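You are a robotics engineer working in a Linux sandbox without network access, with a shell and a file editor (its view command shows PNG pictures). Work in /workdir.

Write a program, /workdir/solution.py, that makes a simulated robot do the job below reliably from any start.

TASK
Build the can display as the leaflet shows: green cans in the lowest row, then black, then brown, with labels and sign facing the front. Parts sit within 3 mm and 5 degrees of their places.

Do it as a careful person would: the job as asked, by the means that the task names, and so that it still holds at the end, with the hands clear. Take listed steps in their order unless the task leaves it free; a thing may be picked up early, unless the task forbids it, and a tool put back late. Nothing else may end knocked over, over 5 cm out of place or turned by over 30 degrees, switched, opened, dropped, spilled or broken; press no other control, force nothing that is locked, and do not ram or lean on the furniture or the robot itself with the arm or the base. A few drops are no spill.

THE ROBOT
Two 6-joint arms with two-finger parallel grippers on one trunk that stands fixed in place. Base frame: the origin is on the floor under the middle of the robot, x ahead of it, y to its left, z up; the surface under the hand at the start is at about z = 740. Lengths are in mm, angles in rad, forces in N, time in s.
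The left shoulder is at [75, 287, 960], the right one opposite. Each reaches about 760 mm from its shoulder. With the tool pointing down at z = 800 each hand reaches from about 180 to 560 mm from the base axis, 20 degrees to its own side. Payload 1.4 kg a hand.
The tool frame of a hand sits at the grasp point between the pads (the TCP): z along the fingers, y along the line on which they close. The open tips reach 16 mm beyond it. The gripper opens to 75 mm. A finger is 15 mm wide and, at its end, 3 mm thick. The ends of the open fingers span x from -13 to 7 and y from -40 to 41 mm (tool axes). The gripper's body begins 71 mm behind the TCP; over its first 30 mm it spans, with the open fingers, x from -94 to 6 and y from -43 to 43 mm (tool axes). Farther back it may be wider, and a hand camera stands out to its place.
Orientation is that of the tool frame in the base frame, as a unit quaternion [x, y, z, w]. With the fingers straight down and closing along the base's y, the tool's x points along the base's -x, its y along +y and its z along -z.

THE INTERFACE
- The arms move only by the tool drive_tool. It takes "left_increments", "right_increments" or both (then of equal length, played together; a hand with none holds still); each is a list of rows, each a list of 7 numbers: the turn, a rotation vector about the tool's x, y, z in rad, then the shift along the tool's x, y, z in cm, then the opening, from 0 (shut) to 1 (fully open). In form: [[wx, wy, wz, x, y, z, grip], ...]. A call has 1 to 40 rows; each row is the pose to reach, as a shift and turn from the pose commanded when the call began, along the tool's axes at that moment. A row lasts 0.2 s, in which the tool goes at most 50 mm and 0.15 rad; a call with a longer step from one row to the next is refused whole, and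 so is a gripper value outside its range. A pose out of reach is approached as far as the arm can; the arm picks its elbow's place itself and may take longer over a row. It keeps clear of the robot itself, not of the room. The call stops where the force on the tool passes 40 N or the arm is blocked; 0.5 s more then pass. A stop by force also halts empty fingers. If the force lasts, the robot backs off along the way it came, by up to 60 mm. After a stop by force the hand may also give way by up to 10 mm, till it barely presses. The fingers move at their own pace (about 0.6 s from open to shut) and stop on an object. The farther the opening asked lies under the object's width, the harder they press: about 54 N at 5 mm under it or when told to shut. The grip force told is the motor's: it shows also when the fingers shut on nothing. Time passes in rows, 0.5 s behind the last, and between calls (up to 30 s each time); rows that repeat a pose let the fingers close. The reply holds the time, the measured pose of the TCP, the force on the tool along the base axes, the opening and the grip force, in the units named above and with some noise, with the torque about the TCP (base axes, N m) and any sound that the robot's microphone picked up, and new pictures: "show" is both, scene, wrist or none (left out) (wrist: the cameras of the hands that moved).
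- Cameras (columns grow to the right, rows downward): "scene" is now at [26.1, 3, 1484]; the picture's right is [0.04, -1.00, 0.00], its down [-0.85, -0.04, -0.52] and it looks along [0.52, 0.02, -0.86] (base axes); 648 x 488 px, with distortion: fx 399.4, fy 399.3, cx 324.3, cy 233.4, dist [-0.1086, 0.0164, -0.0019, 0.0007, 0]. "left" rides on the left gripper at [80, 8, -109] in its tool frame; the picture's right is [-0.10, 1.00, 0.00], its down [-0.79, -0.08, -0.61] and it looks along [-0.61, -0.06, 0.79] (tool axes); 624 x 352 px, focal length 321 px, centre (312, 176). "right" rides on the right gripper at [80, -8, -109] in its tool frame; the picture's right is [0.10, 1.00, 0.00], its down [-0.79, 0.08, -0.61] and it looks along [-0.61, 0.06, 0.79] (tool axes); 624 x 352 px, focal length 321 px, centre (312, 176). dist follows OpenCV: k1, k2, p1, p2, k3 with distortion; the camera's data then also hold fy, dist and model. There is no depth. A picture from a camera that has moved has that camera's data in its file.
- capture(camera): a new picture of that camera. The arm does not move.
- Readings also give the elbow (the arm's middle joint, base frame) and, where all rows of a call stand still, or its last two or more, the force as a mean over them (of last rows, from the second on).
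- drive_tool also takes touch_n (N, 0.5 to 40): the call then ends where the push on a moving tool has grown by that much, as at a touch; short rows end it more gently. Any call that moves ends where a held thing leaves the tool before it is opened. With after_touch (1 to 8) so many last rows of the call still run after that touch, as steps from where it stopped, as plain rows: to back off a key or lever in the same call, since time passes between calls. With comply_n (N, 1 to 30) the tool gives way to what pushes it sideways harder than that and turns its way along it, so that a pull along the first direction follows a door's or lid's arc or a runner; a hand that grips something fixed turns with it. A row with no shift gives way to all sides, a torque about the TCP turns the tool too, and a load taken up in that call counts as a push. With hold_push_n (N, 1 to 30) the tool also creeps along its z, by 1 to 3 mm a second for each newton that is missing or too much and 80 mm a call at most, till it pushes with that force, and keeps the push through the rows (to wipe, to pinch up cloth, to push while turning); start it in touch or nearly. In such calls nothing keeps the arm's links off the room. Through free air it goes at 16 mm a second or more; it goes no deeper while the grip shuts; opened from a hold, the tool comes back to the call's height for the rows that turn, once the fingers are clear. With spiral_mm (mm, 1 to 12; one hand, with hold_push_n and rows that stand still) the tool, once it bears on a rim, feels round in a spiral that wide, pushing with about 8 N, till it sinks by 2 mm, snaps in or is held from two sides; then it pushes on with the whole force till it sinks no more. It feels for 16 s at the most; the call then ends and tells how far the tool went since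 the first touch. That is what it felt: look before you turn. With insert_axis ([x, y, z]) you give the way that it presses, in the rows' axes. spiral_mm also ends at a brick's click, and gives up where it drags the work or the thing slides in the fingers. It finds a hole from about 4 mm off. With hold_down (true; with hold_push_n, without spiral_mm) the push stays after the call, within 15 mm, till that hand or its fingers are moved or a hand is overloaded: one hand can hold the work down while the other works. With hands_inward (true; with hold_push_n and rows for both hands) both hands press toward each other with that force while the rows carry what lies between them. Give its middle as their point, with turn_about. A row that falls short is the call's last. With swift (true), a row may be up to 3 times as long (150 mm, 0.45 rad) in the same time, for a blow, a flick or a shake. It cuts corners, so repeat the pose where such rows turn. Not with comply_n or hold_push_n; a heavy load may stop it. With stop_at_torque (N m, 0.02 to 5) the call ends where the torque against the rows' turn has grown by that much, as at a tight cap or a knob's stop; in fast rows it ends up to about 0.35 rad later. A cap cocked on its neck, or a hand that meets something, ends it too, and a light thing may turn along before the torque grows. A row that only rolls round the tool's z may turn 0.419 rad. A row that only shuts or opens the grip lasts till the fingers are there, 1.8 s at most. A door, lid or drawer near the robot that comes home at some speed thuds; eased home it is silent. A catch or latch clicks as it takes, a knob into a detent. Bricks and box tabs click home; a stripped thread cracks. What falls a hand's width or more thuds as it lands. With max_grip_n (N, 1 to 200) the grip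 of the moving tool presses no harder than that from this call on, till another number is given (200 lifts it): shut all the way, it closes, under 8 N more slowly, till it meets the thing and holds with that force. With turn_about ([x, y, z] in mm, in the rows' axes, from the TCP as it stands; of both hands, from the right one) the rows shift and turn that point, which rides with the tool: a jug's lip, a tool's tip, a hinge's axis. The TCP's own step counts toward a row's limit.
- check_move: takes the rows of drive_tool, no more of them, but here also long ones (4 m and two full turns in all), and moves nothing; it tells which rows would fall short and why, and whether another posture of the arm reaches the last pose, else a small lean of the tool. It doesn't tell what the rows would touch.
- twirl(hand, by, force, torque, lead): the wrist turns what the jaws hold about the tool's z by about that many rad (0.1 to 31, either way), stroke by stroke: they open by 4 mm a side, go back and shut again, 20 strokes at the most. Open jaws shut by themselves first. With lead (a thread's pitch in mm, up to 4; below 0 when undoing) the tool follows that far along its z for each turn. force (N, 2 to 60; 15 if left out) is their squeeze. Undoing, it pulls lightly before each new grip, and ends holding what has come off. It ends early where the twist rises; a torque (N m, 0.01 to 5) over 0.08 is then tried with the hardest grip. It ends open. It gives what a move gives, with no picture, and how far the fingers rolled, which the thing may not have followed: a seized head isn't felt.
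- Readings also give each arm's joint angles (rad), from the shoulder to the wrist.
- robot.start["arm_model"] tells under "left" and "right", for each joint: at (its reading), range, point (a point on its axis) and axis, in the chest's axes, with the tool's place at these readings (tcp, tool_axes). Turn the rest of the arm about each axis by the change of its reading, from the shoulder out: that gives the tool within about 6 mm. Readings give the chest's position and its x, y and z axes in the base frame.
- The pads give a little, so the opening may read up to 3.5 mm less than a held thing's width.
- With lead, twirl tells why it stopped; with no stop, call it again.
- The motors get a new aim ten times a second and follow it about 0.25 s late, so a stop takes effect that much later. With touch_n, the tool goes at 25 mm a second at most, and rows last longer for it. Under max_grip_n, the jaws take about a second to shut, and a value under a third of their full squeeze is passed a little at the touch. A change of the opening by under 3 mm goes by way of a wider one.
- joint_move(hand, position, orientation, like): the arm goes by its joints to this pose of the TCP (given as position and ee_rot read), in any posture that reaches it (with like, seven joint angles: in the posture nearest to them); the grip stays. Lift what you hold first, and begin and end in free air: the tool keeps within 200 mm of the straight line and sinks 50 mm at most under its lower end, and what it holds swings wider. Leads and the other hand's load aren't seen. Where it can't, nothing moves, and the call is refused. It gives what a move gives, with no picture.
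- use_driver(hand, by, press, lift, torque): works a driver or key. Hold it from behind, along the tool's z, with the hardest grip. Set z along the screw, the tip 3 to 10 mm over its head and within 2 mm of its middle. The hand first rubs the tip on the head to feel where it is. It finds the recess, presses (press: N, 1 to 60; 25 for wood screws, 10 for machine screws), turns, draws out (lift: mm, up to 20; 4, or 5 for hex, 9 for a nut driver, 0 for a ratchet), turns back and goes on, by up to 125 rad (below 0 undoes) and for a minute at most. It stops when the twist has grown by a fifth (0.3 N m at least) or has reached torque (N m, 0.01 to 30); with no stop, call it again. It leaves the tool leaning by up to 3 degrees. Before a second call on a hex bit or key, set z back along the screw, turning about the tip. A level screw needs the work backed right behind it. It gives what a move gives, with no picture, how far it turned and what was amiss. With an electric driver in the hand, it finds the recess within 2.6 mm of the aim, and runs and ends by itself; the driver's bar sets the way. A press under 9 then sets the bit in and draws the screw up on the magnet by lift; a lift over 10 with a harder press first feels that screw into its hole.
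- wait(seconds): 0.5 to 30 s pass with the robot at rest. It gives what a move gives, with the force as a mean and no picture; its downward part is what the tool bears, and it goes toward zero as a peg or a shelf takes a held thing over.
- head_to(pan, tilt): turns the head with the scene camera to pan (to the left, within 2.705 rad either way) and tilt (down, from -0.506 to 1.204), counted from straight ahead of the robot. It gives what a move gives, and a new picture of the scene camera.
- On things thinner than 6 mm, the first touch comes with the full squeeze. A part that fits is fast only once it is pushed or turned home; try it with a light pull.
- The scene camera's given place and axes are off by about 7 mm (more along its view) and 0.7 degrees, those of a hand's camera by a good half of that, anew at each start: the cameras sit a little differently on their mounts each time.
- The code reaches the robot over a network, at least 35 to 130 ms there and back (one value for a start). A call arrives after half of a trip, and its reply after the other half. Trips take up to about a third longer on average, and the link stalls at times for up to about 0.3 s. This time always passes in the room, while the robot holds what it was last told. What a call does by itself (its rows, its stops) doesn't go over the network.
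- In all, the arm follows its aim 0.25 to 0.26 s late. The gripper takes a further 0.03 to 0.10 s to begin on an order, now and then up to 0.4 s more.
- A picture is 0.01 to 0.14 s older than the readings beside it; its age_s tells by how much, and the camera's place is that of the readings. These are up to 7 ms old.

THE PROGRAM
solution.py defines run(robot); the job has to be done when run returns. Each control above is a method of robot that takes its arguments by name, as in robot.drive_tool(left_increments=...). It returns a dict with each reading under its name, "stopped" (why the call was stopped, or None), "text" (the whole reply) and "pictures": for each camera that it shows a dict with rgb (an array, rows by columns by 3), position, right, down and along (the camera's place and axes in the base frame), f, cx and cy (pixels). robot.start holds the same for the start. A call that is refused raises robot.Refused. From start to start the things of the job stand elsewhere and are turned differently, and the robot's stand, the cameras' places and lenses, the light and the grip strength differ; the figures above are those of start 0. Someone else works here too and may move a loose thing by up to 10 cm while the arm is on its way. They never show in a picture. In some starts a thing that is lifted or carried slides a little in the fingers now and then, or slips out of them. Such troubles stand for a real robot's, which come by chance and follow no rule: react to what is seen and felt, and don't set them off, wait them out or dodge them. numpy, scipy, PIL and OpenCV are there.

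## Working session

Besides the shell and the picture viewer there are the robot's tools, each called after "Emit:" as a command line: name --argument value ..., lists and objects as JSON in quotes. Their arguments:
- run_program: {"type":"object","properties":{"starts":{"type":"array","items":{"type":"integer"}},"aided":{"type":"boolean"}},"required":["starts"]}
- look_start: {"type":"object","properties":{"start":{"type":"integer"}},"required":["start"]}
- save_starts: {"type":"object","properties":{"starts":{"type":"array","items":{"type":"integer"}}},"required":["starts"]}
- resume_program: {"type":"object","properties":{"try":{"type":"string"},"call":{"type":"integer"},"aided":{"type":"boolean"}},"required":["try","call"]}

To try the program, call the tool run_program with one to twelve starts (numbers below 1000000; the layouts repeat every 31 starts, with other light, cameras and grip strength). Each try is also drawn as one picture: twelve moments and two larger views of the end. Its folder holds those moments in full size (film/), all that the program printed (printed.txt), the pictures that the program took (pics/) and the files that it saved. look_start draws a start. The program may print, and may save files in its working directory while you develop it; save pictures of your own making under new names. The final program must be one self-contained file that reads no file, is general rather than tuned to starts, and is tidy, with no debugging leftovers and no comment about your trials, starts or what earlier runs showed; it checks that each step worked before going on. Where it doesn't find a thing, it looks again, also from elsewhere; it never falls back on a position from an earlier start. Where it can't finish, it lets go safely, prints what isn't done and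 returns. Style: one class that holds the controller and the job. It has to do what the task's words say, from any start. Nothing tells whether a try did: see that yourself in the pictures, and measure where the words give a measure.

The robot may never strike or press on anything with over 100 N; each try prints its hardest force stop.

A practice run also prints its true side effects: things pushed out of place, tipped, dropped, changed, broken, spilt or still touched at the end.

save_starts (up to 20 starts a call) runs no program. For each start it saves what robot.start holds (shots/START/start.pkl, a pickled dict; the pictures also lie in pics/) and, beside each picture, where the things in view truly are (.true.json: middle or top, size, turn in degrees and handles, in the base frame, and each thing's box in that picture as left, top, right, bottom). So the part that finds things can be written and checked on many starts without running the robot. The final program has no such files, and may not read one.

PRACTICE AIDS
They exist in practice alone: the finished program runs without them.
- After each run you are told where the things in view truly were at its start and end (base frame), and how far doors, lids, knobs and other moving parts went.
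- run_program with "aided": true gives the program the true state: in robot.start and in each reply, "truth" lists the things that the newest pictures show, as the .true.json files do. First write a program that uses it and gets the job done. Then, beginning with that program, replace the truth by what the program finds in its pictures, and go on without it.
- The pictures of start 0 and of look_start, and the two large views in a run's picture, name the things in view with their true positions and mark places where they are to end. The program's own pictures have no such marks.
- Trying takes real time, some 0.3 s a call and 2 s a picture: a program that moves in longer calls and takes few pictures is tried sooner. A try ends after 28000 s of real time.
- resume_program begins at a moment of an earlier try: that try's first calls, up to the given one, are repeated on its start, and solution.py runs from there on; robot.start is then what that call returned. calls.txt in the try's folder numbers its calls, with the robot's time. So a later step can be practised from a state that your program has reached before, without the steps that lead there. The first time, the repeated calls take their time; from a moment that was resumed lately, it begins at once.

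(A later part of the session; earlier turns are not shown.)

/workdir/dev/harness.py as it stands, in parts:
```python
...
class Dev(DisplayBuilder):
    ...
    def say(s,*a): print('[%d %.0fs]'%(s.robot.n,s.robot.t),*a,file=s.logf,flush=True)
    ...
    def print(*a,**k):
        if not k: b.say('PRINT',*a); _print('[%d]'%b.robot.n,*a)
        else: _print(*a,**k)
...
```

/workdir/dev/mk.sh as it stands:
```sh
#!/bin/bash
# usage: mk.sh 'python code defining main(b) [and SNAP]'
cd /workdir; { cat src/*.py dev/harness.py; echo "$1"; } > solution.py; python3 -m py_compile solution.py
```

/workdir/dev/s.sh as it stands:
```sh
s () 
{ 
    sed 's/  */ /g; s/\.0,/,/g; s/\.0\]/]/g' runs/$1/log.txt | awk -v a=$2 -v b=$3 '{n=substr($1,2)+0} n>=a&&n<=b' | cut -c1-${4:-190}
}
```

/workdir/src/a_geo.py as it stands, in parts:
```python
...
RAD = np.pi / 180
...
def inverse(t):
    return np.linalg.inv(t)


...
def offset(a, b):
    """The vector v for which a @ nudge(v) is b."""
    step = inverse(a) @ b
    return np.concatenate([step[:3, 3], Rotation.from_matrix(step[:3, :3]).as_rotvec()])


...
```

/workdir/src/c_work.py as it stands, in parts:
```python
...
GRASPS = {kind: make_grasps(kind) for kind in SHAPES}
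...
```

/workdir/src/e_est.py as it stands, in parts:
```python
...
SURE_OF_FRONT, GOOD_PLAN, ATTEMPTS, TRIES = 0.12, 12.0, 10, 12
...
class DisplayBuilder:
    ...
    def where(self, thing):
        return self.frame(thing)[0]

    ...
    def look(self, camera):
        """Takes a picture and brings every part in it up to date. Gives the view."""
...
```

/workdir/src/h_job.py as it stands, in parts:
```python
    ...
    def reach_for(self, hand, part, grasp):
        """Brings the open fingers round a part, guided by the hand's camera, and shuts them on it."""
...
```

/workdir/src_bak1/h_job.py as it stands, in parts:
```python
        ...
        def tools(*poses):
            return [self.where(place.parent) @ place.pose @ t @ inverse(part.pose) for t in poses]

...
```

View /workdir/dev/a.png

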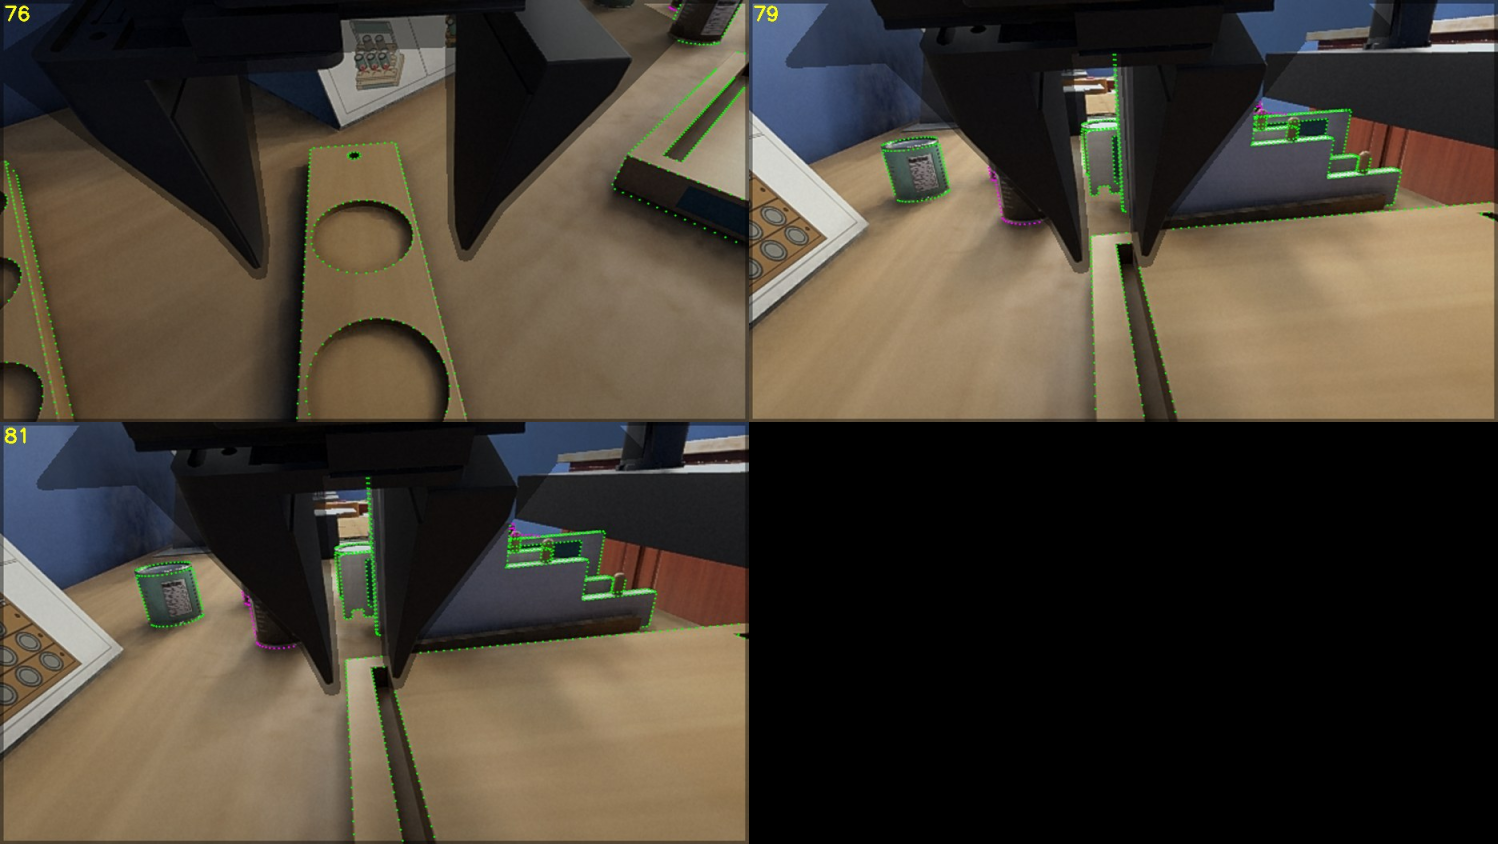

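```bash
cd /workdir; ls runs/031_start18 | grep snap | tr '\n' ' '; cat > /tmp/m.py <<'EOF'
SNAP=('031_start18',90); ATTEMPTS=6; TRIES=8; LIMIT=10
def main(b):
    h=b.left; G=GRASPS['base']
    od=Dev.drive
    def drive(s,hand,aims,grips=None):
        od(s,hand,aims,grips)
        if hand is h:
            t=inverse(s.where(s.base)@G.tools[32])@s.where(h); v=offset(np.eye(4),t); w=s.where(h)[:3,3]-(s.where(s.base)@G.tools[32])[:3,3]
            s.say('  D',len(aims),'tool',v[:3],v[3:]/RAD,'dz %.1f'%w[2],'open %.1f'%h.opening,'lag',np.round(h.joints-h.aim,3).tolist(),h.way.tolist(),s.robot.last['left_contact_force'])
    Dev.drive=drive
    try: b.reach_for(h,b.base,32)
    except RuntimeError as e: print(e)
EOF
ls runs/031_start18/snap_8*.pkl runs/031_start18/snap_9*.pkl; sed -i "s/,90)/,89)/" /tmp/m.py; dev/mk.sh "$(cat /tmp/m.py)"
```

```text
snap_0.pkl snap_101.pkl snap_115.pkl snap_127.pkl snap_13.pkl snap_136.pkl snap_145.pkl snap_146.pkl snap_17.pkl snap_22.pkl snap_26.pkl snap_29.pkl snap_5.pkl snap_89.pkl snap_9.pkl runs/031_start18/snap_89.pkl
runs/031_start18/snap_9.pkl
```

Emit:
resume_program --try "031_start18" --call 89 --aided true

```text
start 18: the program ran to its end; ended at 215 s after 11 calls; force stops 0; side effects: none; picture: runs/032_start18/film.png
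truly, at the start (base frame, mm): display base middle [320.0, 77.0, 752.0], turned 179.0 degrees; stepped side middle [317.0, -86.0, 835.0], turned 3.0 degrees; stepped side middle [319.0, -131.0, 835.0], turned 3.0 degrees; three-well shelf middle [247.0, 347.0, 746.0], turned -69.0 degrees; slim sweet corn tuna can middle [244.0, -247.0, 768.0], turned -119.0 degrees; slim sweet corn tuna can middle [338.0, -337.0, 768.0], turned -65.0 degrees; slim sweet corn tuna can middle [626.0, -241.0, 768.0], turned -20.0 degrees; three-well shelf middle [401.0, 356.0, 746.0], turned -83.0 degrees; slim hot pepper tuna can middle [224.0, -364.0, 768.0], turned -39.0 degrees; slim hot pepper tuna can middle [502.0, -157.0, 768.0], turned -10.0 degrees; slim hot pepper tuna can middle [537.0, -284.0, 768.0], turned -118.0 degrees; two-well shelf middle [543.0, 333.0, 746.0], turned 103.0 degrees; slim sweet pepper tuna can middle [343.0, -249.0, 768.0], turned -33.0 degrees; slim sweet pepper tuna can middle [425.0, -271.0, 768.0], turned -102.0 degrees; header sign middle [321.0, -176.0, 778.0], turned -177.0 degrees; panel rest middle [319.0, -131.0, 750.0], turned -87.0 degrees
truly, at the end (base frame, mm): display base middle [320.0, 77.0, 752.0], turned 179.0 degrees; stepped side middle [317.0, -86.0, 835.0], turned 3.0 degrees; stepped side middle [319.0, -131.0, 835.0], turned 3.0 degrees; three-well shelf middle [273.0, 433.0, 746.0], turned -108.0 degrees; slim sweet corn tuna can middle [244.0, -247.0, 768.0], turned -119.0 degrees; slim sweet corn tuna can middle [338.0, -337.0, 768.0], turned -65.0 degrees; slim sweet corn tuna can middle [626.0, -241.0, 768.0], turned -20.0 degrees; slim hot pepper tuna can middle [224.0, -364.0, 768.0], turned -39.0 degrees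; slim hot pepper tuna can middle [502.0, -157.0, 768.0], turned -10.0 degrees; slim hot pepper tuna can middle [537.0, -284.0, 768.0], turned -118.0 degrees; two-well shelf middle [502.0, 368.0, 746.0], turned 141.0 degrees; slim sweet pepper tuna can middle [343.0, -249.0, 768.0], turned -33.0 degrees; slim sweet pepper tuna can middle [425.0, -271.0, 768.0], turned -102.0 degrees; header sign middle [321.0, -176.0, 778.0], turned -177.0 degrees; panel rest middle [319.0, -131.0, 750.0], turned -87.0 degrees; can display leaflet middle [734.0, 60.0, 873.0], turned -90.0 degrees
[100] the fingers shut to 0 mm, not on the base
wall 188 cpu 2 {'drive_tool': 16, 'capture': 2} calls 100 t 215.4 placed 0
```

```bash
cd /workdir; . dev/s.sh; s 032_start18 0 200 260; cat src/b_arm.py
```

```text
[89 0s] reach left base0 est [326. 67.8 740. ] yaw 177.8 tilt 0.0 grasp 32 [-127.5 40. 29.2] tilt 30
[90 200s] D 6 tool [-12.2 -0.4 -45.7] [0.1 0. 0. ] dz 45.6 open 22.0 lag [0.002, 0.006, 0.006, -0.003, 0, -0.003] [2, 1, 1, 0, 1, 0] [-2.2, -0.2, -0.6]
[92 202s] D 5 tool [-12.2 0.1 -46.1] [-0. 0. 0.1] dz 46.1 open 22.0 lag [0.002, 0.004, 0.007, -0.004, 0.002, -0.003] [2, 2, 2, 2, 2, 2] [-1.8, 0.1, -1]
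[94 205s] D 7 tool [ -4. 2.2 -25.6] [-0.4 0.2 -0.2] dz 24.2 open 22.0 lag [-0.004, 0.002, 0.006, -0.004, 0.004, -0.001] [1, 1, 1, 0, 1, 1] [0.9, 0.1, -0.9]
[95 206s] D 5 tool [ -6.9 1.2 -25.4] [ 0.1 -1. -0.3] dz 25.4 open 22.0 lag [-0.003, 0.003, 0.005, -0.003, 0.003, -0.001] [2, 2, 2, 2, 0, 2] [-1, -0.3, -1]
[96 208s] D 5 tool [ -4.2 0.7 -19.2] [-0.1 0.1 -0. ] dz 18.7 open 22.0 lag [-0.003, 0.002, 0.005, 0.001, 0.002, -0.002] [1, 1, 2, 0, 1, 1] [3.4, -1.2, 0.4]
[97 210s] D 8 tool [ -6.2 3.5 -11.4] [-0.9 -0.5 0.2] dz 13.0 open 22.1 lag [-0.006, -0.026, 0.006, 0.009, 0.002, 0.002] [1, 1, 1, 0, 2, 1] [-1.9, 1.3, 4.7]
[98 212s] D 3 tool [ -6.5 0.4 -11.2] [-0.2 -0.8 -0.2] dz 12.9 open 0.0 lag [-0.006, -0.026, 0.006, 0.019, -0.007, 0.004] [1, 1, 1, 0, 2, 1] [-1.9, 1.1, 4.8]
[99 213s] D 3 tool [ -6.8 2.1 -12.8] [-0.5 -0.9 -0.2] dz 14.5 open 22.0 lag [-0.002, -0.002, 0, -0.003, 0, 0] [1, 1, 1, 0, 2, 1] [1.5, 0.3, 0.7]
[100 215s] D 8 tool [-18.1 -2.3 -56.4] [-0. -0.9 -0.3] dz 57.9 open 22.0 lag [0.001, -0.002, 0.022, -0.009, 0.001, -0] [0, 0, 0, 1, 0, 0] [-0.1, 0.2, 0.1]
[100 215s] PRINT the fingers shut to 0 mm, not on the base


# ------------------------------------------------------------------ the arms

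JOINTS = [0, 1, 3, 4, 5, 6]
JOINT_AXES = (Z, Y, Y, Y, X, Z)
LINK_MASSES = ((1, (132, 0, 0), 1.4), (2, (126, 0, 0), 1.0), (3, (0, 0, -74), 0.45),
               (4, (0, 0, -35), 0.4), (6, (-40, 0, -90), 0.65))
STIFFNESS = np.array([80, 80, 80, 5, 5, 5]) * 1000.0
FRICTION_LAG = np.array([[9, 27, 22, 22, 15, 15], [-9, -19, -22, -20, -16, -15]]) / 1000
SCATTER = np.array([2.0, 0.0, 5.0, 3.0, 3.0, 2.5]) / 1000
SHOULDER, STILL = 1, 2
WRIST_LEAD = 0.8
LEAST_BEND = 0.12
FULL_OPENING = 75.0
TIP = 15.5
DOWN = spin(Y, np.pi)

# Balls (x, y, z, radius) that fill a finger, with y counted from its pad, and the rest of a hand.
FINGER_BALLS = np.array([
    (4.5, 1, 14.5, 1), (-4.5, 1, 14.5, 1), (5, 2, 7, 2), (-3, 2, 7, 2), (-10, 2, 7, 2),
    (5, 2.5, -2, 2.5), (-6, 2.5, -2, 2.5), (-17, 2.5, -2, 2.5), (5, 3.5, -14, 3.5),
    (-6, 3.5, -14, 3.5), (-16, 3.5, -14, 3.5), (-26, 3.5, -14, 3.5), (2, 7, -32, 7),
    (-18, 7, -32, 7), (-38, 7, -32, 7), (-2, 11, -54, 11), (-26, 11, -54, 11), (-52, 11, -54, 11)])
PALM_BALLS = np.array(
    [(x, y, -86, 17) for x in (-9, -33, -56, -79) for y in (-33, -11, 11, 33)]
    + [(-45, 0, z, 36) for z in (-125, -165)]
    + [(87, 0, -117, 25), (50, 0, -135, 12), (20, 0, -140, 12)])
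FINGERS = 2 * len(FINGER_BALLS)


def arm_geometry(start, name):
    """The arm as a chain of plain turns and shifts, from the model that the robot tells."""
    model = start['arm_model'][name]
    at, limits, point, axis = (np.array(model[key], float)[JOINTS] for key in ('at', 'range', 'point', 'axis'))
    outward = np.cross(axis[1], EZ)
    outward *= np.sign(outward @ (point[1] - point[0]))
    heading = np.arctan2(outward[1], outward[0])
    plane = inverse(shift(*point[0]) @ spin(Z, heading))
    p, a = apply(plane, point), axis @ plane[:3, :3].T
    sign = np.sign([a[0, Z], a[1, Y], a[2, Y], a[3, Y], a[4, X], a[5, Z]])
    a = a * sign[:, None]
    pitch = [np.arctan2(-v[Z], v[X]) for v in (p[2] - p[1], p[3] - p[2], a[4])]
    angles = np.array([heading, *np.diff(pitch, prepend=0), -np.arcsin(a[5, Y]), at[5] * sign[5]])
    drop = (p[4] - p[3]) @ np.cross(a[4], EY)
    links = [shift(), shift(p[1, X], 0, p[1, Z]), shift(norm(p[2] - p[1])), shift(norm(p[3] - p[2])),
             shift(z=drop), shift(), shift()]
    arm = Record(root=point[0] + start['chest position'], sign=sign, zero=angles - at * sign,
                 limits=limits, links=links)
    limits[2] = np.sort((np.maximum(limits[2] * sign[2] + arm.zero[2], LEAST_BEND) - arm.zero[2]) * sign[2])
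    tool = pose(np.array(model['tcp']) - point[0], Rotation.from_matrix(np.transpose(model['tool_axes'])).as_matrix())
    links[6] = inverse(link_frames(arm, at)[5]) @ tool
    return arm


def link_frames(arm, joints):
    """The frames of the six links and of the tool, seen from the arm's root."""
    angles = joints * arm.sign + arm.zero
    frames, t = [], np.eye(4)
    for i, axis in enumerate(JOINT_AXES):
        t = t @ arm.links[i] @ spin(axis, angles[..., i])
        frames.append(t)
    return np.stack(frames + [t @ arm.links[6]], axis=-3)


def solve_arm(arm, tool):
    """The joints that give these tool poses, and how far (rad) the elbow is from stretched."""
    wrist = tool @ inverse(arm.links[6])
    x, y, z = np.moveaxis(wrist[..., :3, 3], -1, 0)
    heading = np.arctan2(y, x)
    r = spin(Z, -heading) @ wrist
    pitch = np.arctan2(r[..., 0, 2], r[..., 2, 2])
    upper, fore, drop = arm.links[2][X, 3], arm.links[3][X, 3], arm.links[4][Z, 3]
    out = np.hypot(x, y) - arm.links[1][X, 3] - drop * np.sin(pitch)
    up = z - arm.links[1][Z, 3] - drop * np.cos(pitch)
    elbow = np.arccos(np.clip((out ** 2 + up ** 2 - upper ** 2 - fore ** 2) / (2 * upper * fore), -1, 1))
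    shoulder = -np.arctan2(up, out) - np.arctan2(fore * np.sin(elbow), upper + fore * np.cos(elbow))
    angles = np.stack([heading, shoulder, elbow, pitch - shoulder - elbow,
                       -np.arcsin(np.clip(r[..., 1, 2], -1, 1)), np.arctan2(r[..., 1, 0], r[..., 1, 1])], axis=-1)
    middle = arm.limits.mean(axis=1)
    return middle + wrap((angles - arm.zero) * arm.sign - middle), elbow


def joint_axes(arm, frames):
    """The directions of the six joint axes and a point on each."""
    axes = np.stack([frames[..., i, :3, axis] for i, axis in enumerate(JOINT_AXES)], axis=-2)
    return axes * arm.sign[:, None], frames[..., :6, :3, 3]


def torques(arm, frames, link, point, force):
    """The joint torques (N mm) of a force that acts on this point of a link."""
    axes, pivots = joint_axes(arm, frames)
    where = apply(frames[..., link, :, :], [point])
    return (axes * np.cross(where - pivots, force)).sum(axis=-1) * (np.arange(6) <= link)


def error_terms(arm, joints, lag):
    """What a joint's true angle may differ by from its reading: a constant, flex, sag and play."""
    frames = link_frames(arm, joints)
    weight = sum(torques(arm, frames, link, point, -9.81 * kg * EZ) for link, point, kg in LINK_MASSES)
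    lag = lag * np.ones_like(joints)
    return np.stack([np.ones_like(lag), lag, weight / 1000, np.tanh(lag / 0.01)], axis=-2)


def arm_balls(frames, opening):
    """Centres and radii of balls that fill the arm: the fingers first, the upper arm last."""
    hand = np.vstack([FINGER_BALLS, FINGER_BALLS * (1, -1, 1, 1), PALM_BALLS])
    groups = ((6, hand), (3, np.array([(20, 0, -70, 40), (0, 0, 0, 42)])),
              (2, np.array([(x, 0, 0, 42) for x in range(0, 250, 50)])),
              (1, np.array([(x, 0, 0, 45) for x in (150, 200)])))
    centres = np.concatenate([apply(frames[..., link, :, :], balls[:, :3]) for link, balls in groups], axis=-2)
    half = np.asarray(opening)[..., None, None] / 2 * frames[..., 6, None, :3, Y]
    centres[..., :FINGERS, :] += half * np.repeat([1, -1], FINGERS // 2)[:, None]
    return centres, np.concatenate([balls[:, 3] for _, balls in groups])
```

```bash
cd /workdir; cat > /tmp/m.py <<'EOF'
SNAP=('031_start18',89); ATTEMPTS=6; TRIES=8; LIMIT=10
def main(b):
    h=b.left; G=GRASPS['base']
    od=Dev.drive
    def drive(s,hand,aims,grips=None):
        od(s,hand,aims,grips)
        if hand is h:
            t=inverse(s.where(s.base)@G.tools[32])@s.where(h); v=offset(np.eye(4),t); w=s.where(h)[:3,3]-(s.where(s.base)@G.tools[32])[:3,3]
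            s.say('  D',len(aims),'tool',v[:3],v[3:]/RAD,'dz %.1f'%w[2],'open %.1f'%h.opening,'lag',np.round(h.joints-h.aim,3).tolist(),h.way.tolist(),s.robot.last['left_contact_force'])
            if w[2]<22:
                s.look(h); t=inverse(s.where(s.base)@G.tools[32])@s.where(h); v=offset(np.eye(4),t); s.say('   after look',v[:3],v[3:]/RAD)
    Dev.drive=drive
    try: b.reach_for(h,b.base,32)
    except RuntimeError as e: print(e)
EOF
dev/mk.sh "$(cat /tmp/m.py)"
```

```text
(no output)
```

Emit:
resume_program --try "031_start18" --call 89 --aided true

```text
start 18: the program ran to its end; ended at 214 s after 13 calls; force stops 0; side effects: cd base is still touched; picture: runs/033_start18/film.png
truly, at the start (base frame, mm): display base middle [320.0, 77.0, 752.0], turned 179.0 degrees; stepped side middle [317.0, -86.0, 835.0], turned 3.0 degrees; stepped side middle [319.0, -131.0, 835.0], turned 3.0 degrees; three-well shelf middle [247.0, 347.0, 746.0], turned -69.0 degrees; slim sweet corn tuna can middle [244.0, -247.0, 768.0], turned -119.0 degrees; slim sweet corn tuna can middle [338.0, -337.0, 768.0], turned -65.0 degrees; slim sweet corn tuna can middle [626.0, -241.0, 768.0], turned -20.0 degrees; three-well shelf middle [401.0, 356.0, 746.0], turned -83.0 degrees; slim hot pepper tuna can middle [224.0, -364.0, 768.0], turned -39.0 degrees; slim hot pepper tuna can middle [502.0, -157.0, 768.0], turned -10.0 degrees; slim hot pepper tuna can middle [537.0, -284.0, 768.0], turned -118.0 degrees; two-well shelf middle [543.0, 333.0, 746.0], turned 103.0 degrees; slim sweet pepper tuna can middle [343.0, -249.0, 768.0], turned -33.0 degrees; slim sweet pepper tuna can middle [425.0, -271.0, 768.0], turned -102.0 degrees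; header sign middle [321.0, -176.0, 778.0], turned -177.0 degrees; panel rest middle [319.0, -131.0, 750.0], turned -87.0 degrees
truly, at the end (base frame, mm): display base middle [320.0, 77.0, 752.0], turned 179.0 degrees; stepped side middle [317.0, -86.0, 835.0], turned 3.0 degrees; stepped side middle [319.0, -131.0, 835.0], turned 3.0 degrees; three-well shelf middle [273.0, 433.0, 746.0], turned -108.0 degrees; slim sweet corn tuna can middle [244.0, -247.0, 768.0], turned -119.0 degrees; slim sweet corn tuna can middle [338.0, -337.0, 768.0], turned -65.0 degrees; slim sweet corn tuna can middle [626.0, -241.0, 768.0], turned -20.0 degrees; three-well shelf middle [638.0, 508.0, 746.0], turned 176.0 degrees; slim hot pepper tuna can middle [224.0, -364.0, 768.0], turned -39.0 degrees; slim hot pepper tuna can middle [502.0, -157.0, 768.0], turned -10.0 degrees; slim hot pepper tuna can middle [537.0, -284.0, 768.0], turned -118.0 degrees; slim sweet pepper tuna can middle [343.0, -249.0, 768.0], turned -33.0 degrees; slim sweet pepper tuna can middle [425.0, -271.0, 768.0], turned -102.0 degrees; header sign middle [321.0, -176.0, 778.0], turned -177.0 degrees; panel rest middle [319.0, -131.0, 750.0], turned -87.0 degrees; can display leaflet middle [734.0, 60.0, 873.0], turned -90.0 degrees
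wall 23 cpu 2 {'drive_tool': 15, 'capture': 5} calls 102 t 214.0 placed 0
```

```bash
cd /workdir; . dev/s.sh; s 033_start18 0 200 260; cat src/e_est.py
```

```text
[89 0s] reach left base0 est [326. 67.8 740. ] yaw 177.8 tilt 0.0 grasp 32 [-127.5 40. 29.2] tilt 30
[90 200s] D 6 tool [-12.3 -0.1 -45.9] [ 0. 0.1 -0.1] dz 45.9 open 22.0 lag [0.002, 0.006, 0.005, -0.003, 0.001, -0.001] [2, 1, 1, 0, 1, 0] [-4.1, 0.5, -0.6]
[92 202s] D 5 tool [-13.8 -0.3 -46.8] [ 0.1 -0.4 -0. ] dz 47.4 open 22.0 lag [0.002, 0.001, 0.006, -0.004, -0.001, 0.001] [2, 2, 2, 2, 0, 2] [-0.1, -0.6, -0.6]
[93 204s] D 5 tool [-12.6 0.6 -47.3] [-0.2 -0. -0. ] dz 47.3 open 22.0 lag [0.001, 0.004, 0.005, -0.002, -0.001, -0] [2, 2, 2, 2, 1, 2] [-0.5, -0.6, -0.2]
[95 206s] D 8 tool [ -5.7 0.6 -26.2] [-0.3 -0.2 -0.1] dz 25.5 open 22.0 lag [-0.003, -0.005, 0.014, -0.007, -0.001, -0] [1, 1, 1, 0, 2, 1] [-3, 0.7, 0.1]
[96 208s] D 5 tool [ -7. 0.8 -26.2] [-0.1 -0.7 0.8] dz 26.2 open 22.0 lag [-0.001, -0.001, 0.008, -0.004, 0.003, -0] [2, 2, 2, 2, 0, 0] [-0.8, 0.1, 0]
[97 210s] D 5 tool [ -5. -0.6 -18.4] [-0. -0. 0.2] dz 18.5 open 22.0 lag [0.002, -0.004, 0.015, -0.007, -0, -0.002] [1, 1, 0, 0, 1, 1] [-4.9, 1.6, 0.3]
[98 210s] after look [ -4.8 0. -19.2] [-0.1 -0. 0.2]
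[99 212s] D 8 tool [-0.4 0.1 -1.1] [ 0.1 -0.1 -0. ] dz 1.2 open 22.0 lag [0.001, -0.003, 0.011, -0.002, -0.001, -0] [1, 1, 0, 0, 2, 1] [-1, 0.2, 0.2]
[100 212s] after look [ 0.5 0.2 -1.4] [ 0. 0.1 -0. ]
[101 214s] D 3 tool [ 0.4 0.4 -1.3] [ 0. 0.1 -0. ] dz 0.9 open 15.0 lag [0.001, -0.003, 0.011, -0.003, -0.001, -0] [1, 1, 0, 0, 2, 1] [-0.6, -0.1, -1.4]
[102 214s] after look [ 0.7 0.4 -1.5] [ 0. 0.1 -0. ]
[102 214s] shut 15.0 off [ 0.7 0.4 -1.5] [ 0. 0.1 -0. ]


# ------------------------------------------------------------------ the robot at work

STOCK = {'base': 1, 'long row': 2, 'short row': 1, 'side': 2, 'sign': 1, 'can': 8}
REST_FLOOR = TABLE + 8
FREE = 1e4
SURE_OF_FRONT, GOOD_PLAN, ATTEMPTS, TRIES = 0.12, 12.0, 10, 12
BASE_SPOT, FACING = (366.0, 0.0), -np.pi / 2
BASE_DRAG, BASE_GYRATION = 6.5, 105.0
UNSEEN_ROOM = [((150, -900, 0), (1000, 900, TABLE + 185)), ((620, -900, 0), (1000, 900, 1200)),
               ((-300, 465, 0), (1000, 900, 2000))]
# Per arm: the place of its root; zero, flex, sag and play of its joints; its camera's mount; the remainder.
ARM_DOUBT = np.array([spread(18, 1.0), [0.03, 0.03, 0.04, 0.08, 0.06, 0.06], [0.15] * 3 + [0.4] * 3,
                      [0.002] * 3 + [0.02] * 3, [0.003] * 6, spread((3, 3, 4.5), 0.3), spread(0.7, 0.17)])
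JOINT_DRIFT = np.array([0.02, 0.02, 0.03, 0.1, 0.07, 0.07])
JOLT = np.array([[0.2], [0.15], [0.3], [0.1], [0.5], [0], [3]])
ROOT, ERRORS, MOUNT, SLACK = 0, slice(1, 5), 5, 6


class DisplayBuilder:
    """Keeps a picture of the world, moves the arms in it and builds the display."""

    def __init__(self, robot):
        self.robot = robot
        self.random = np.random.default_rng(0)
        self.state, self.covariance = np.zeros(0), np.zeros((0, 0))
        self.head = Record(name='scene', slot=self.allot(spread((6, 6, 9), 0.6)))
        self.left, self.right = self.hands = [self.make_hand(name) for name in ('left', 'right')]
        self.parts, self.base = [], None
        self.setbacks, self.shyness = 0, 0.0
        self.room = Record(parent=None, pose=shift(), slot=self.allot(np.zeros(6)), front=175.0, left=450.0,
                           rest=[], solids=solids_of(UNSEEN_ROOM, shift()))
        self.places = make_places()
        self.take_readings(robot.start)

    def make_hand(self, name):
        start = self.robot.start
        arm = arm_geometry(start, name)
        joints = np.array(start[name + '_joint angles'])[JOINTS]
        tool = shift(*arm.root) @ link_frames(arm, joints)[6]
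        view = make_view(start['pictures'][name])
        mask_own_hand(view, inverse(tool) @ view.told, FULL_OPENING)
        return Record(name=name, arm=arm, slot=self.allot(ARM_DOUBT.ravel()), joints=joints, aim=joints, command=tool,
                      mount=inverse(tool) @ view.told, field=Record(mask=view.mask, focal=view.focal, centre=view.centre),
                      grip=FULL_OPENING, lag=np.zeros(6),
                      way=np.full(6, STILL), lags=FRICTION_LAG.copy(), side=1 if name == 'left' else -1, held=None)

    # ---- what is believed about arms, cameras and parts

    def allot(self, doubt):
        first = len(self.state)
        self.state = np.concatenate([self.state, np.zeros(len(doubt))])
        self.covariance = np.pad(self.covariance, (0, len(doubt)))
        self.covariance[first:, first:] = np.diag(np.square(doubt))
        return np.arange(first, len(self.state))

    def errors(self, hand):
        return self.state[hand.slot].reshape(-1, 6)

    def true_joints(self, hand):
        terms = error_terms(hand.arm, hand.joints, hand.joints - hand.aim)
        return hand.joints + (terms * self.errors(hand)[ERRORS]).sum(axis=0)

    def root(self, hand):
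        return shift(*hand.arm.root) @ nudge(self.errors(hand)[ROOT])

    def links(self, hand, joints):
        frames = self.root(hand) @ link_frames(hand.arm, joints)
        frames[..., 6, :, :] = frames[..., 6, :, :] @ nudge(self.errors(hand)[SLACK])
        return frames

    def frame(self, thing):
        """The true pose of a hand, a view or a part, and its nudge per change of the state."""
        rates = np.zeros((6, len(self.state)))
        if thing is None:
            return shift(), rates
        if hasattr(thing, 'arm'):
            frames = self.links(thing, self.true_joints(thing))
            tool = frames[6]
            axes, pivots = joint_axes(thing.arm, frames)
            twists = np.c_[np.cross(axes, tool[:3, 3] - pivots) @ tool[:3, :3], axes @ tool[:3, :3]].T
            terms = error_terms(thing.arm, thing.joints, thing.joints - thing.aim)
            rates[:, thing.slot] = np.hstack([adjoint(inverse(tool) @ self.root(thing)),
                                              *(twists * term for term in terms), np.zeros((6, 6)), np.eye(6)])
            return tool, rates
        local = thing.pose @ nudge(self.state[thing.slot])
        outer, rates = self.frame(thing.parent)
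        rates = adjoint(inverse(local)) @ rates
        rates[:, thing.slot] += np.eye(6)
        return outer @ local, rates

    def where(self, thing):
        return self.frame(thing)[0]

    def relation(self, viewer, thing):
        """The pose of a thing as seen from another, and its nudge per change of the state."""
        (a, a_rates), (b, b_rates) = self.frame(viewer), self.frame(thing)
        seen = inverse(a) @ b
        return seen, b_rates - adjoint(inverse(seen)) @ a_rates

    def doubt(self, viewer, thing):
        rates = self.relation(viewer, thing)[1]
        return rates @ self.covariance @ rates.T

    def fuse(self, viewer, thing, seen, information):
        """Takes in a measured pose of a thing: one iterated Kalman update."""
        total = np.zeros(len(self.state))
        for _ in range(3):
            expected, rates = self.relation(viewer, thing)
            cross = self.covariance @ rates.T
            gain = cross @ np.linalg.solve(np.eye(6) + information @ rates @ cross, information)
            step = gain @ (offset(expected, seen) + rates @ total) - total
            self.state, total = self.state + step, total + step
        self.covariance = self.covariance - gain @ cross.T
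        self.covariance = (self.covariance + self.covariance.T) / 2
        for part in self.parts:
            part.pose = part.pose @ nudge(self.state[part.slot])
            self.state[part.slot] = 0

    def pin(self, viewer, thing, seen, doubt):
        self.fuse(viewer, thing, seen, np.diag(1 / np.square(doubt)))

    def loosen(self, part, doubt):
        self.covariance[part.slot, part.slot] += np.square(doubt)

    def restate(self, slot, rates):
        """Lets these numbers of the state stand for this mix of the old ones."""
        self.covariance[slot] = rates @ self.covariance
        self.covariance[:, slot] = self.covariance @ rates.T

    def attach(self, part, parent):
        """Makes a part ride with a hand or another part, or with nothing."""
        part.pose, rates = self.relation(parent, part)
        part.parent = parent
        self.restate(part.slot, rates)

    def put(self, part, parent, t, doubt):
        """Forgets where a part was and takes it to be at t."""
        part.parent, part.pose = parent, t
        self.restate(part.slot, np.zeros((6, len(self.state))))
        self.loosen(part, doubt)

    def turn_belief(self, part, angle):
        """Turns what is believed of a part about its own upright axis."""
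        part.pose = part.pose @ spin(Z, angle)
        self.restate(part.slot, adjoint(spin(Z, -angle)) @ np.eye(len(self.state))[part.slot])

    def take_readings(self, reply):
        for hand in self.hands:
            joints = np.array(reply[hand.name + '_joint angles'])[JOINTS]
            if reply.get('stopped'):
                hand.command = shift(*hand.arm.root) @ link_frames(hand.arm, joints)[6]
                hand.aim = joints
            kept, slack = np.exp(-norm(joints - hand.joints) / 0.6), hand.slot[-6:]
            self.state[slack] *= kept
            self.restate(slack, kept * np.eye(len(self.state))[slack])
            self.covariance[slack, slack] += (1 - kept ** 2) * ARM_DOUBT[SLACK] ** 2
            swing = np.minimum(np.abs(joints - hand.aim - hand.lag), 0.05)
            self.covariance[hand.slot[6:12], hand.slot[6:12]] += (JOINT_DRIFT * swing) ** 2
            hand.joints, hand.lag, hand.opening = joints, joints - hand.aim, reply[hand.name + '_grip_width']

    def of_kind(self, *kinds):
        return [part for part in self.parts if part.shape.kind in kinds]

    def known(self, *kinds):
        return [part for part in self.of_kind(*kinds) if not part.lost]

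    def solids(self, parts):
        return [solid for part in parts for solid in solids_of(part.shape.boxes, self.where(part), part.shape.round)]

    def in_room(self, solids):
        t = self.where(self.room)
        return [(t @ middle, half, is_round) for middle, half, is_round in solids]

    def balls(self, hand):
        return arm_balls(self.links(hand, self.true_joints(hand)), hand.opening)

    # ---- seeing

    def picture(self, camera):
        """A new view from the head or a hand."""
        view = make_view(self.robot.capture(camera=camera.name)['pictures'][camera.name])
        if camera is self.head:
            view.parent, view.pose, view.slot = None, view.told, camera.slot
            return view
        view.parent, view.pose, view.slot = camera, camera.mount, camera.slot.reshape(-1, 6)[MOUNT]
        if camera.opening > FULL_OPENING - 3 and np.trace(self.doubt(camera, view)[:3, :3]) > 0.5:
            self.match_fingers(view, camera)
        mask_own_hand(view, self.relation(camera, view)[0], camera.opening)
        view.maps.clear()
        return view

    def match_fingers(self, view, hand):
        """Finds how the camera really sits on the hand, from the fingers in its picture."""
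        expected = self.relation(view, hand)[0]
        edges = finger_edges(hand.opening)
        edges = edges[project(view, apply(expected, edges[:, 0]))[:, 1] < 255]
        fit = match(view, edges, expected, self.doubt(view, hand), self.random)
        if fit.share > 0.5 and fit.lead > 0.05:
            self.take_fit(view, hand, fit)

    def take_fit(self, view, thing, fit):
        """Takes in a fit. A hand sees the panel that it holds on edge, which tells nothing of its slip."""
        floor = np.diag(spread(0.1 + norm(fit.pose[:3, 3]) / 1500, 0.1) ** 2)
        if view.parent is not None and thing is view.parent.held and thing.shape.pale:
            floor += np.diag(spread((20, 0, 20), (0, 20, 0)) ** 2)
        self.fuse(view, thing, fit.seen, fit.information @ inverse(np.eye(6) + floor @ fit.information))

    def unhidden(self, view, camera, points, part=None):
        """Which points of the room this view shows. The part that they lie on hides none of them."""
        shown = in_picture(view, apply(inverse(camera), points))
        if shown.any():
            eye, rest = camera[:3, 3], points[shown]
            if not hasattr(view, 'solids'):
                view.solids = [(other, self.solids([other])) for other in self.parts if not other.lost]
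                view.balls = [self.balls(hand) for hand in self.hands if hand is not view.parent]
            solids = self.in_room(self.room.rest) + [solid for other, own in view.solids if other is not part for solid in own]
            hidden = behind_solids(eye, rest, solids, -0.3)
            for centres, radii in view.balls:
                hidden |= behind_balls(eye, rest, centres, radii + 5)
            shown[shown] = ~hidden
        return shown

    def visible_edges(self, view, camera, shape, t, part=None):
        eye = apply(inverse(t), camera[:3, 3])
        edges = outline_from(shape, eye)
        rays = unit(eye - edges[:, 0])
        facing = np.einsum('nkj,nj->nk', edges[:, 2:4], rays).max(axis=1) > 0.08
        edges = edges[facing & (np.abs((edges[:, 1] * rays).sum(axis=1)) < 0.95)]
        edges = edges[self.unhidden(view, camera, apply(t, edges[:, 0]), part)]
        if shape.round:
            return edges
        return edges[~behind_solids(eye, edges[:, 0], solids_of(shape.boxes[:3] if shape.pegs else shape.boxes, shift()), -0.6)]

    def fit_part(self, view, part, leeway=0.0):
        """The fit of a part in a view, or None if too little of it is in sight."""
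        camera, t = self.where(view), self.where(part)
        edges = self.visible_edges(view, camera, part.shape, t, part)
        if len(edges) < 25:
            return None
        doubt = self.doubt(view, part) + np.diag(spread(0.3, 0.1) ** 2 + leeway ** 2)
        fit = match(view, edges, inverse(camera) @ t, doubt, self.random)
        moved = norm(project(view, apply(fit.pose, edges[:, 0])) - project(view, apply(inverse(camera) @ t, edges[:, 0])))
        if moved.mean() > 6:
            edges = self.visible_edges(view, t @ inverse(fit.pose), part.shape, t, part)
            if len(edges) < 25:
                return None
            again = refine(view, edges, inverse(camera) @ t, doubt, fit.pose)
            vars(fit).update(vars(again))
        fit.count = len(edges)
        fit.good = fit.share > 0.5 and fit.lead > 0.06 and fit.surprise < 30
        return fit

    def look(self, camera):
        """Takes a picture and brings every part in it up to date. Gives the view."""
        view = self.picture(camera)
        view.seen = []
        self.match_all(view)
        self.match_each(view)
        if len(view.odd) > len(view.seen):
            self.loosen(camera, spread(2, 0.2) if camera is self.head else (ARM_DOUBT * JOLT).ravel())
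            self.match_all(view)
            self.match_each(view)
        for part, share in view.odd:
            if part.parent is None:
                leeway = self.standing_doubt(part.shape, 6, 2.5)
                fit = self.fit_part(view, part, leeway)
                if fit and fit.good and fit.share > max(0.62, min(share + 0.15, 0.75)):
                    self.loosen(part, leeway)
                    self.take_fit(view, part, fit)
                    view.seen.append(part.number)
        view.missed = [part.number for part, share in view.odd if share < 0.35 and part.number not in view.seen]
        for number in view.missed:
            self.parts[number].misses += 1
        for number in view.seen:
            self.parts[number].misses = 0
            self.read_print(view, self.parts[number])
        return view

    def match_all(self, view):
        """Where the camera's pose is in doubt, finds it from all standing parts at once."""
        parts = [part for part in self.parts if not part.lost and (part.parent is None or part.place)]
        if not parts or np.trace(self.doubt(view, parts[0])[:3, :3]) < 25:
            return
        camera, anchor = self.where(view), self.where(parts[0])
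        edges = []
        for part in parts:
            t = self.where(part)
            own, t = self.visible_edges(view, camera, part.shape, t, part), inverse(anchor) @ t
            edges.append(own @ t[:3, :3].T + np.outer(np.eye(5)[0], t[:3, 3]))
        edges = np.vstack(edges)
        if len(edges) > 60:
            fit = match(view, edges, inverse(camera) @ anchor, self.doubt(view, parts[0]), self.random)
            if fit.share > 0.2 and fit.lead > 0.03:
                middle = shift(*edges[:, 0].mean(axis=0))
                rough = adjoint(middle) * spread(3, 0.8)
                self.fuse(view, parts[0], fit.seen, fit.information @ inverse(np.eye(6) + rough @ rough.T @ fit.information))

    def match_each(self, view):
        """Fits the parts one by one, the best shown first. Those in sight that do not fit are odd."""
        eye = self.where(view)
        waiting = [(len(self.visible_edges(view, eye, part.shape, self.where(part), part)), part.number)
                   for part in self.parts if not part.lost and part.number not in view.seen]
        waiting = [self.parts[i] for count, i in sorted(waiting, reverse=True) if count >= 25]
        for _ in range(2):
            before, view.odd = len(view.seen), []
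            for part in waiting:
                fit = self.fit_part(view, part)
                if fit and fit.good:
                    self.take_fit(view, part, fit)
                    view.seen.append(part.number)
                elif fit:
                    view.odd.append((part, fit.share))
            waiting = [part for part in waiting if part.number not in view.seen]
            if len(view.seen) == before:
                break

    def read_print(self, view, part):
        """Learns from what is printed on a part which way it faces."""
        camera, t = self.where(view), self.where(part)
        scale = view.focal[0] / norm(t[:3, 3] - camera[:3, 3])

        def sample(points, normals, least=0.2):
            points, normals = apply(t, points), normals @ t[:3, :3].T
            facing = (unit(camera[:3, 3] - points) * normals).sum(axis=-1)
            shown = self.unhidden(view, camera, points.reshape(-1, 3), part).reshape(facing.shape)
            colours = np.maximum(colours_at(view, project(view, apply(inverse(camera), points))), 0) + 8
            return colours, shown * np.maximum(facing - least, 0)

        if part.shape.round:
            colours, weights = sample(26.2 * LABEL_NORMALS + LABEL_HEIGHTS[:, None, None] * EZ, LABEL_NORMALS)
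            if weights.sum() > 100:
                self.read_label(part, colours, weights, np.sqrt(weights.sum()) * scale / 20)
        elif part.shape.marks is not None and part.front < 2 * SURE_OF_FRONT:
            for sign in (1, -1):
                colours, weights = sample(part.shape.marks * (sign, sign, 1), -sign * EY,
                                          max(0.2, 1.3 / scale / part.shape.print_size))
                greenness = np.log(colours[:, 1] / colours[:, 0]) - part.shape.plain
                part.front += sign * scale * np.mean(weights * np.clip(greenness / 0.1, -1, 1.5))
            if part.front < 0:
                self.turn_belief(part, np.pi)
                part.front *= -1

    def read_label(self, part, colours, weights, worth):
        scores = max((label_match(colours, weights, colour) for colour in ROW_COLOURS), key=np.max)
        turn, lead = lead_of(scores)
        worth *= np.clip(lead / 0.2, 0.2, 1)
        part.tones.append((*label_tones(colours, weights, turn), worth))
        part.label = 0.6 * part.label + worth * scores
        turn, part.front = lead_of(part.label)
        part.label = np.roll(part.label, -turn)
        self.turn_belief(part, turn * RAD)

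    def colour_of(self, can):
        """The three greenest cans are the green ones, and the two brownest of the rest the brown."""
        def tone(part, which):
            tones = np.array(part.tones + [(-0.1, -0.5, 0.01)])
            return np.average(tones[:, which], weights=tones[:, 2])

        cans = sorted(self.of_kind('can'), key=lambda part: -tone(part, 0))
        cans[3:] = sorted(cans[3:], key=lambda part: -tone(part, 1))
        return ('green', 'green', 'green', 'brown', 'brown', 'black', 'black', 'black')[
            [part.number for part in cans].index(can.number)]

    def search(self, view, shape, floor, low, high, most, part=None):
        """Fits of a shape, upright on this floor, in places that no other part takes. The best come first."""
        camera = self.where(view)
        taken = self.solids([other for other in self.parts if other is not part and not other.lost])
        doubt = np.diag(spread((3, 3, 5), (0.5, 0.5, 2)) ** 2)
        fits = []
        for t, merit in candidates(view, camera, shape, floor, low, high, 6 + 2 * most):
            edges = self.visible_edges(view, camera, shape, t, part)
            if len(edges) >= (30 if shape.round else 60) and np.mean(distances(apply(t, shape.hull), taken) < 0) < 0.1:
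                fits.append(match(view, edges, inverse(camera) @ t, doubt, self.random))
                fits[-1].place, fits[-1].merit = t, merit
        return sorted((fit for fit in fits if fit.share > 0.4), key=lambda fit: -fit.merit - 0.3 * fit.share)

    def discover(self, view):
        """Adds the parts that this view shows and that were not known yet, or were lost."""
        for kind, count in STOCK.items():
            shape, wanted = SHAPES[kind], count - len(self.known(kind))
            floor = REST_FLOOR if shape.pale else TABLE
            for fit in self.search(view, shape, floor, (180, -620), (800, 620), wanted) if wanted else []:
                overlap = np.mean(distances(apply(fit.place, shape.hull), self.solids(self.known(*STOCK))) < 2)
                if len(self.known(kind)) < count and overlap < 0.1:
                    if len(self.of_kind(kind)) < count:
                        self.parts.append(Record(number=len(self.parts), shape=shape, slot=self.allot(np.zeros(6)),
                                                 lost=True, place=None))
                    part = next(part for part in self.of_kind(kind) if part.lost)
                    vars(part).update(lost=False, misses=0, front=0.0, tones=[], label=np.zeros(360))
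                    self.put(part, None, fit.place, self.standing_doubt(shape, 30, 5))
                    self.take_fit(view, part, fit)
        vars(view).pop('solids', None)

    @staticmethod
    def standing_doubt(shape, mm, degrees):
        lean = {'side': (1.5, 0.1), 'sign': (3.0, 0.1)}.get(shape.kind, (0.03, 0.03))
        return spread((mm, mm, 0.2), (*lean, degrees))
```

```bash
cd /workdir; python3 - <<'EOF'
import cv2,glob
fs=sorted(glob.glob('runs/033_start18/pics/*left.png')); print(fs[-5:])
ims=[cv2.resize(cv2.imread(f)[::-1,::-1][130:290,220:420],None,fx=3,fy=3,interpolation=cv2.INTER_CUBIC) for f in fs[-3:]]
import numpy as np
cv2.imwrite('dev/a.png',np.hstack(ims))
EOF
. dev/s.sh; s 031_start6 28 80 200
```

```text
['runs/033_start18/pics/114_left.png', 'runs/033_start18/pics/117_left.png', 'runs/033_start18/pics/122_left.png', 'runs/033_start18/pics/124_left.png', 'runs/033_start18/pics/126_left.png']
[30 70s] surveyed 15 room 206 515 base0:0.37 sign6:0.51 can7:0.40 can8:0.31 can9:0.12 can10:0.96 can11:0.42 can12:0.61 can13:0.56 can14:0.47 black green green black black brown brown green
[30 70s] STEP set_base
[31 70s] reach left base0 est [378.9 52.1 739.9] yaw -85.0 tilt 0.0 TRUE [378, 50, 752] -85.0 0 z[740, 765] grasp 32 [-127.5 40. 29.2] tilt 30
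[43 92s] PRINT Setback: the fingers shut to 0 mm, not on the base
[44 92s] reach left base0 est [378.7 52.2 739.9] yaw -85.0 tilt 0.0 TRUE [378, 50, 752] -85.0 0 z[740, 765] grasp 31 [-127.5 40. 29.4] tilt 20
[55 112s] PRINT Setback: the fingers shut to 0 mm, not on the base
[56 112s] reach left base0 est [378.8 52.2 739.9] yaw -85.0 tilt 0.0 TRUE [378, 50, 752] -85.0 0 z[740, 765] grasp 32 [-127.5 40. 29.2] tilt 30
[67 131s] shut 15.1 off [ 1.6 0.4 -2.1] [-0.4 0.1 0.3]
[67 131s] drag 5 [366. 30.] -90
[76 140s] dragged base0 est [371.7 8.8 739.9] yaw -91.3 tilt 0.0 TRUE [363, 13, 752] -91.0 0 z[740, 765]
[77 140s] STEP left side
[78 140s] reach right side5 est [ 442. -144.6 748.1] yaw -0.4 tilt 0.2 TRUE [435, -140, 835] 0.0 0 z[748, 923] grasp 4 [33. 0. 70.] tilt 40
```

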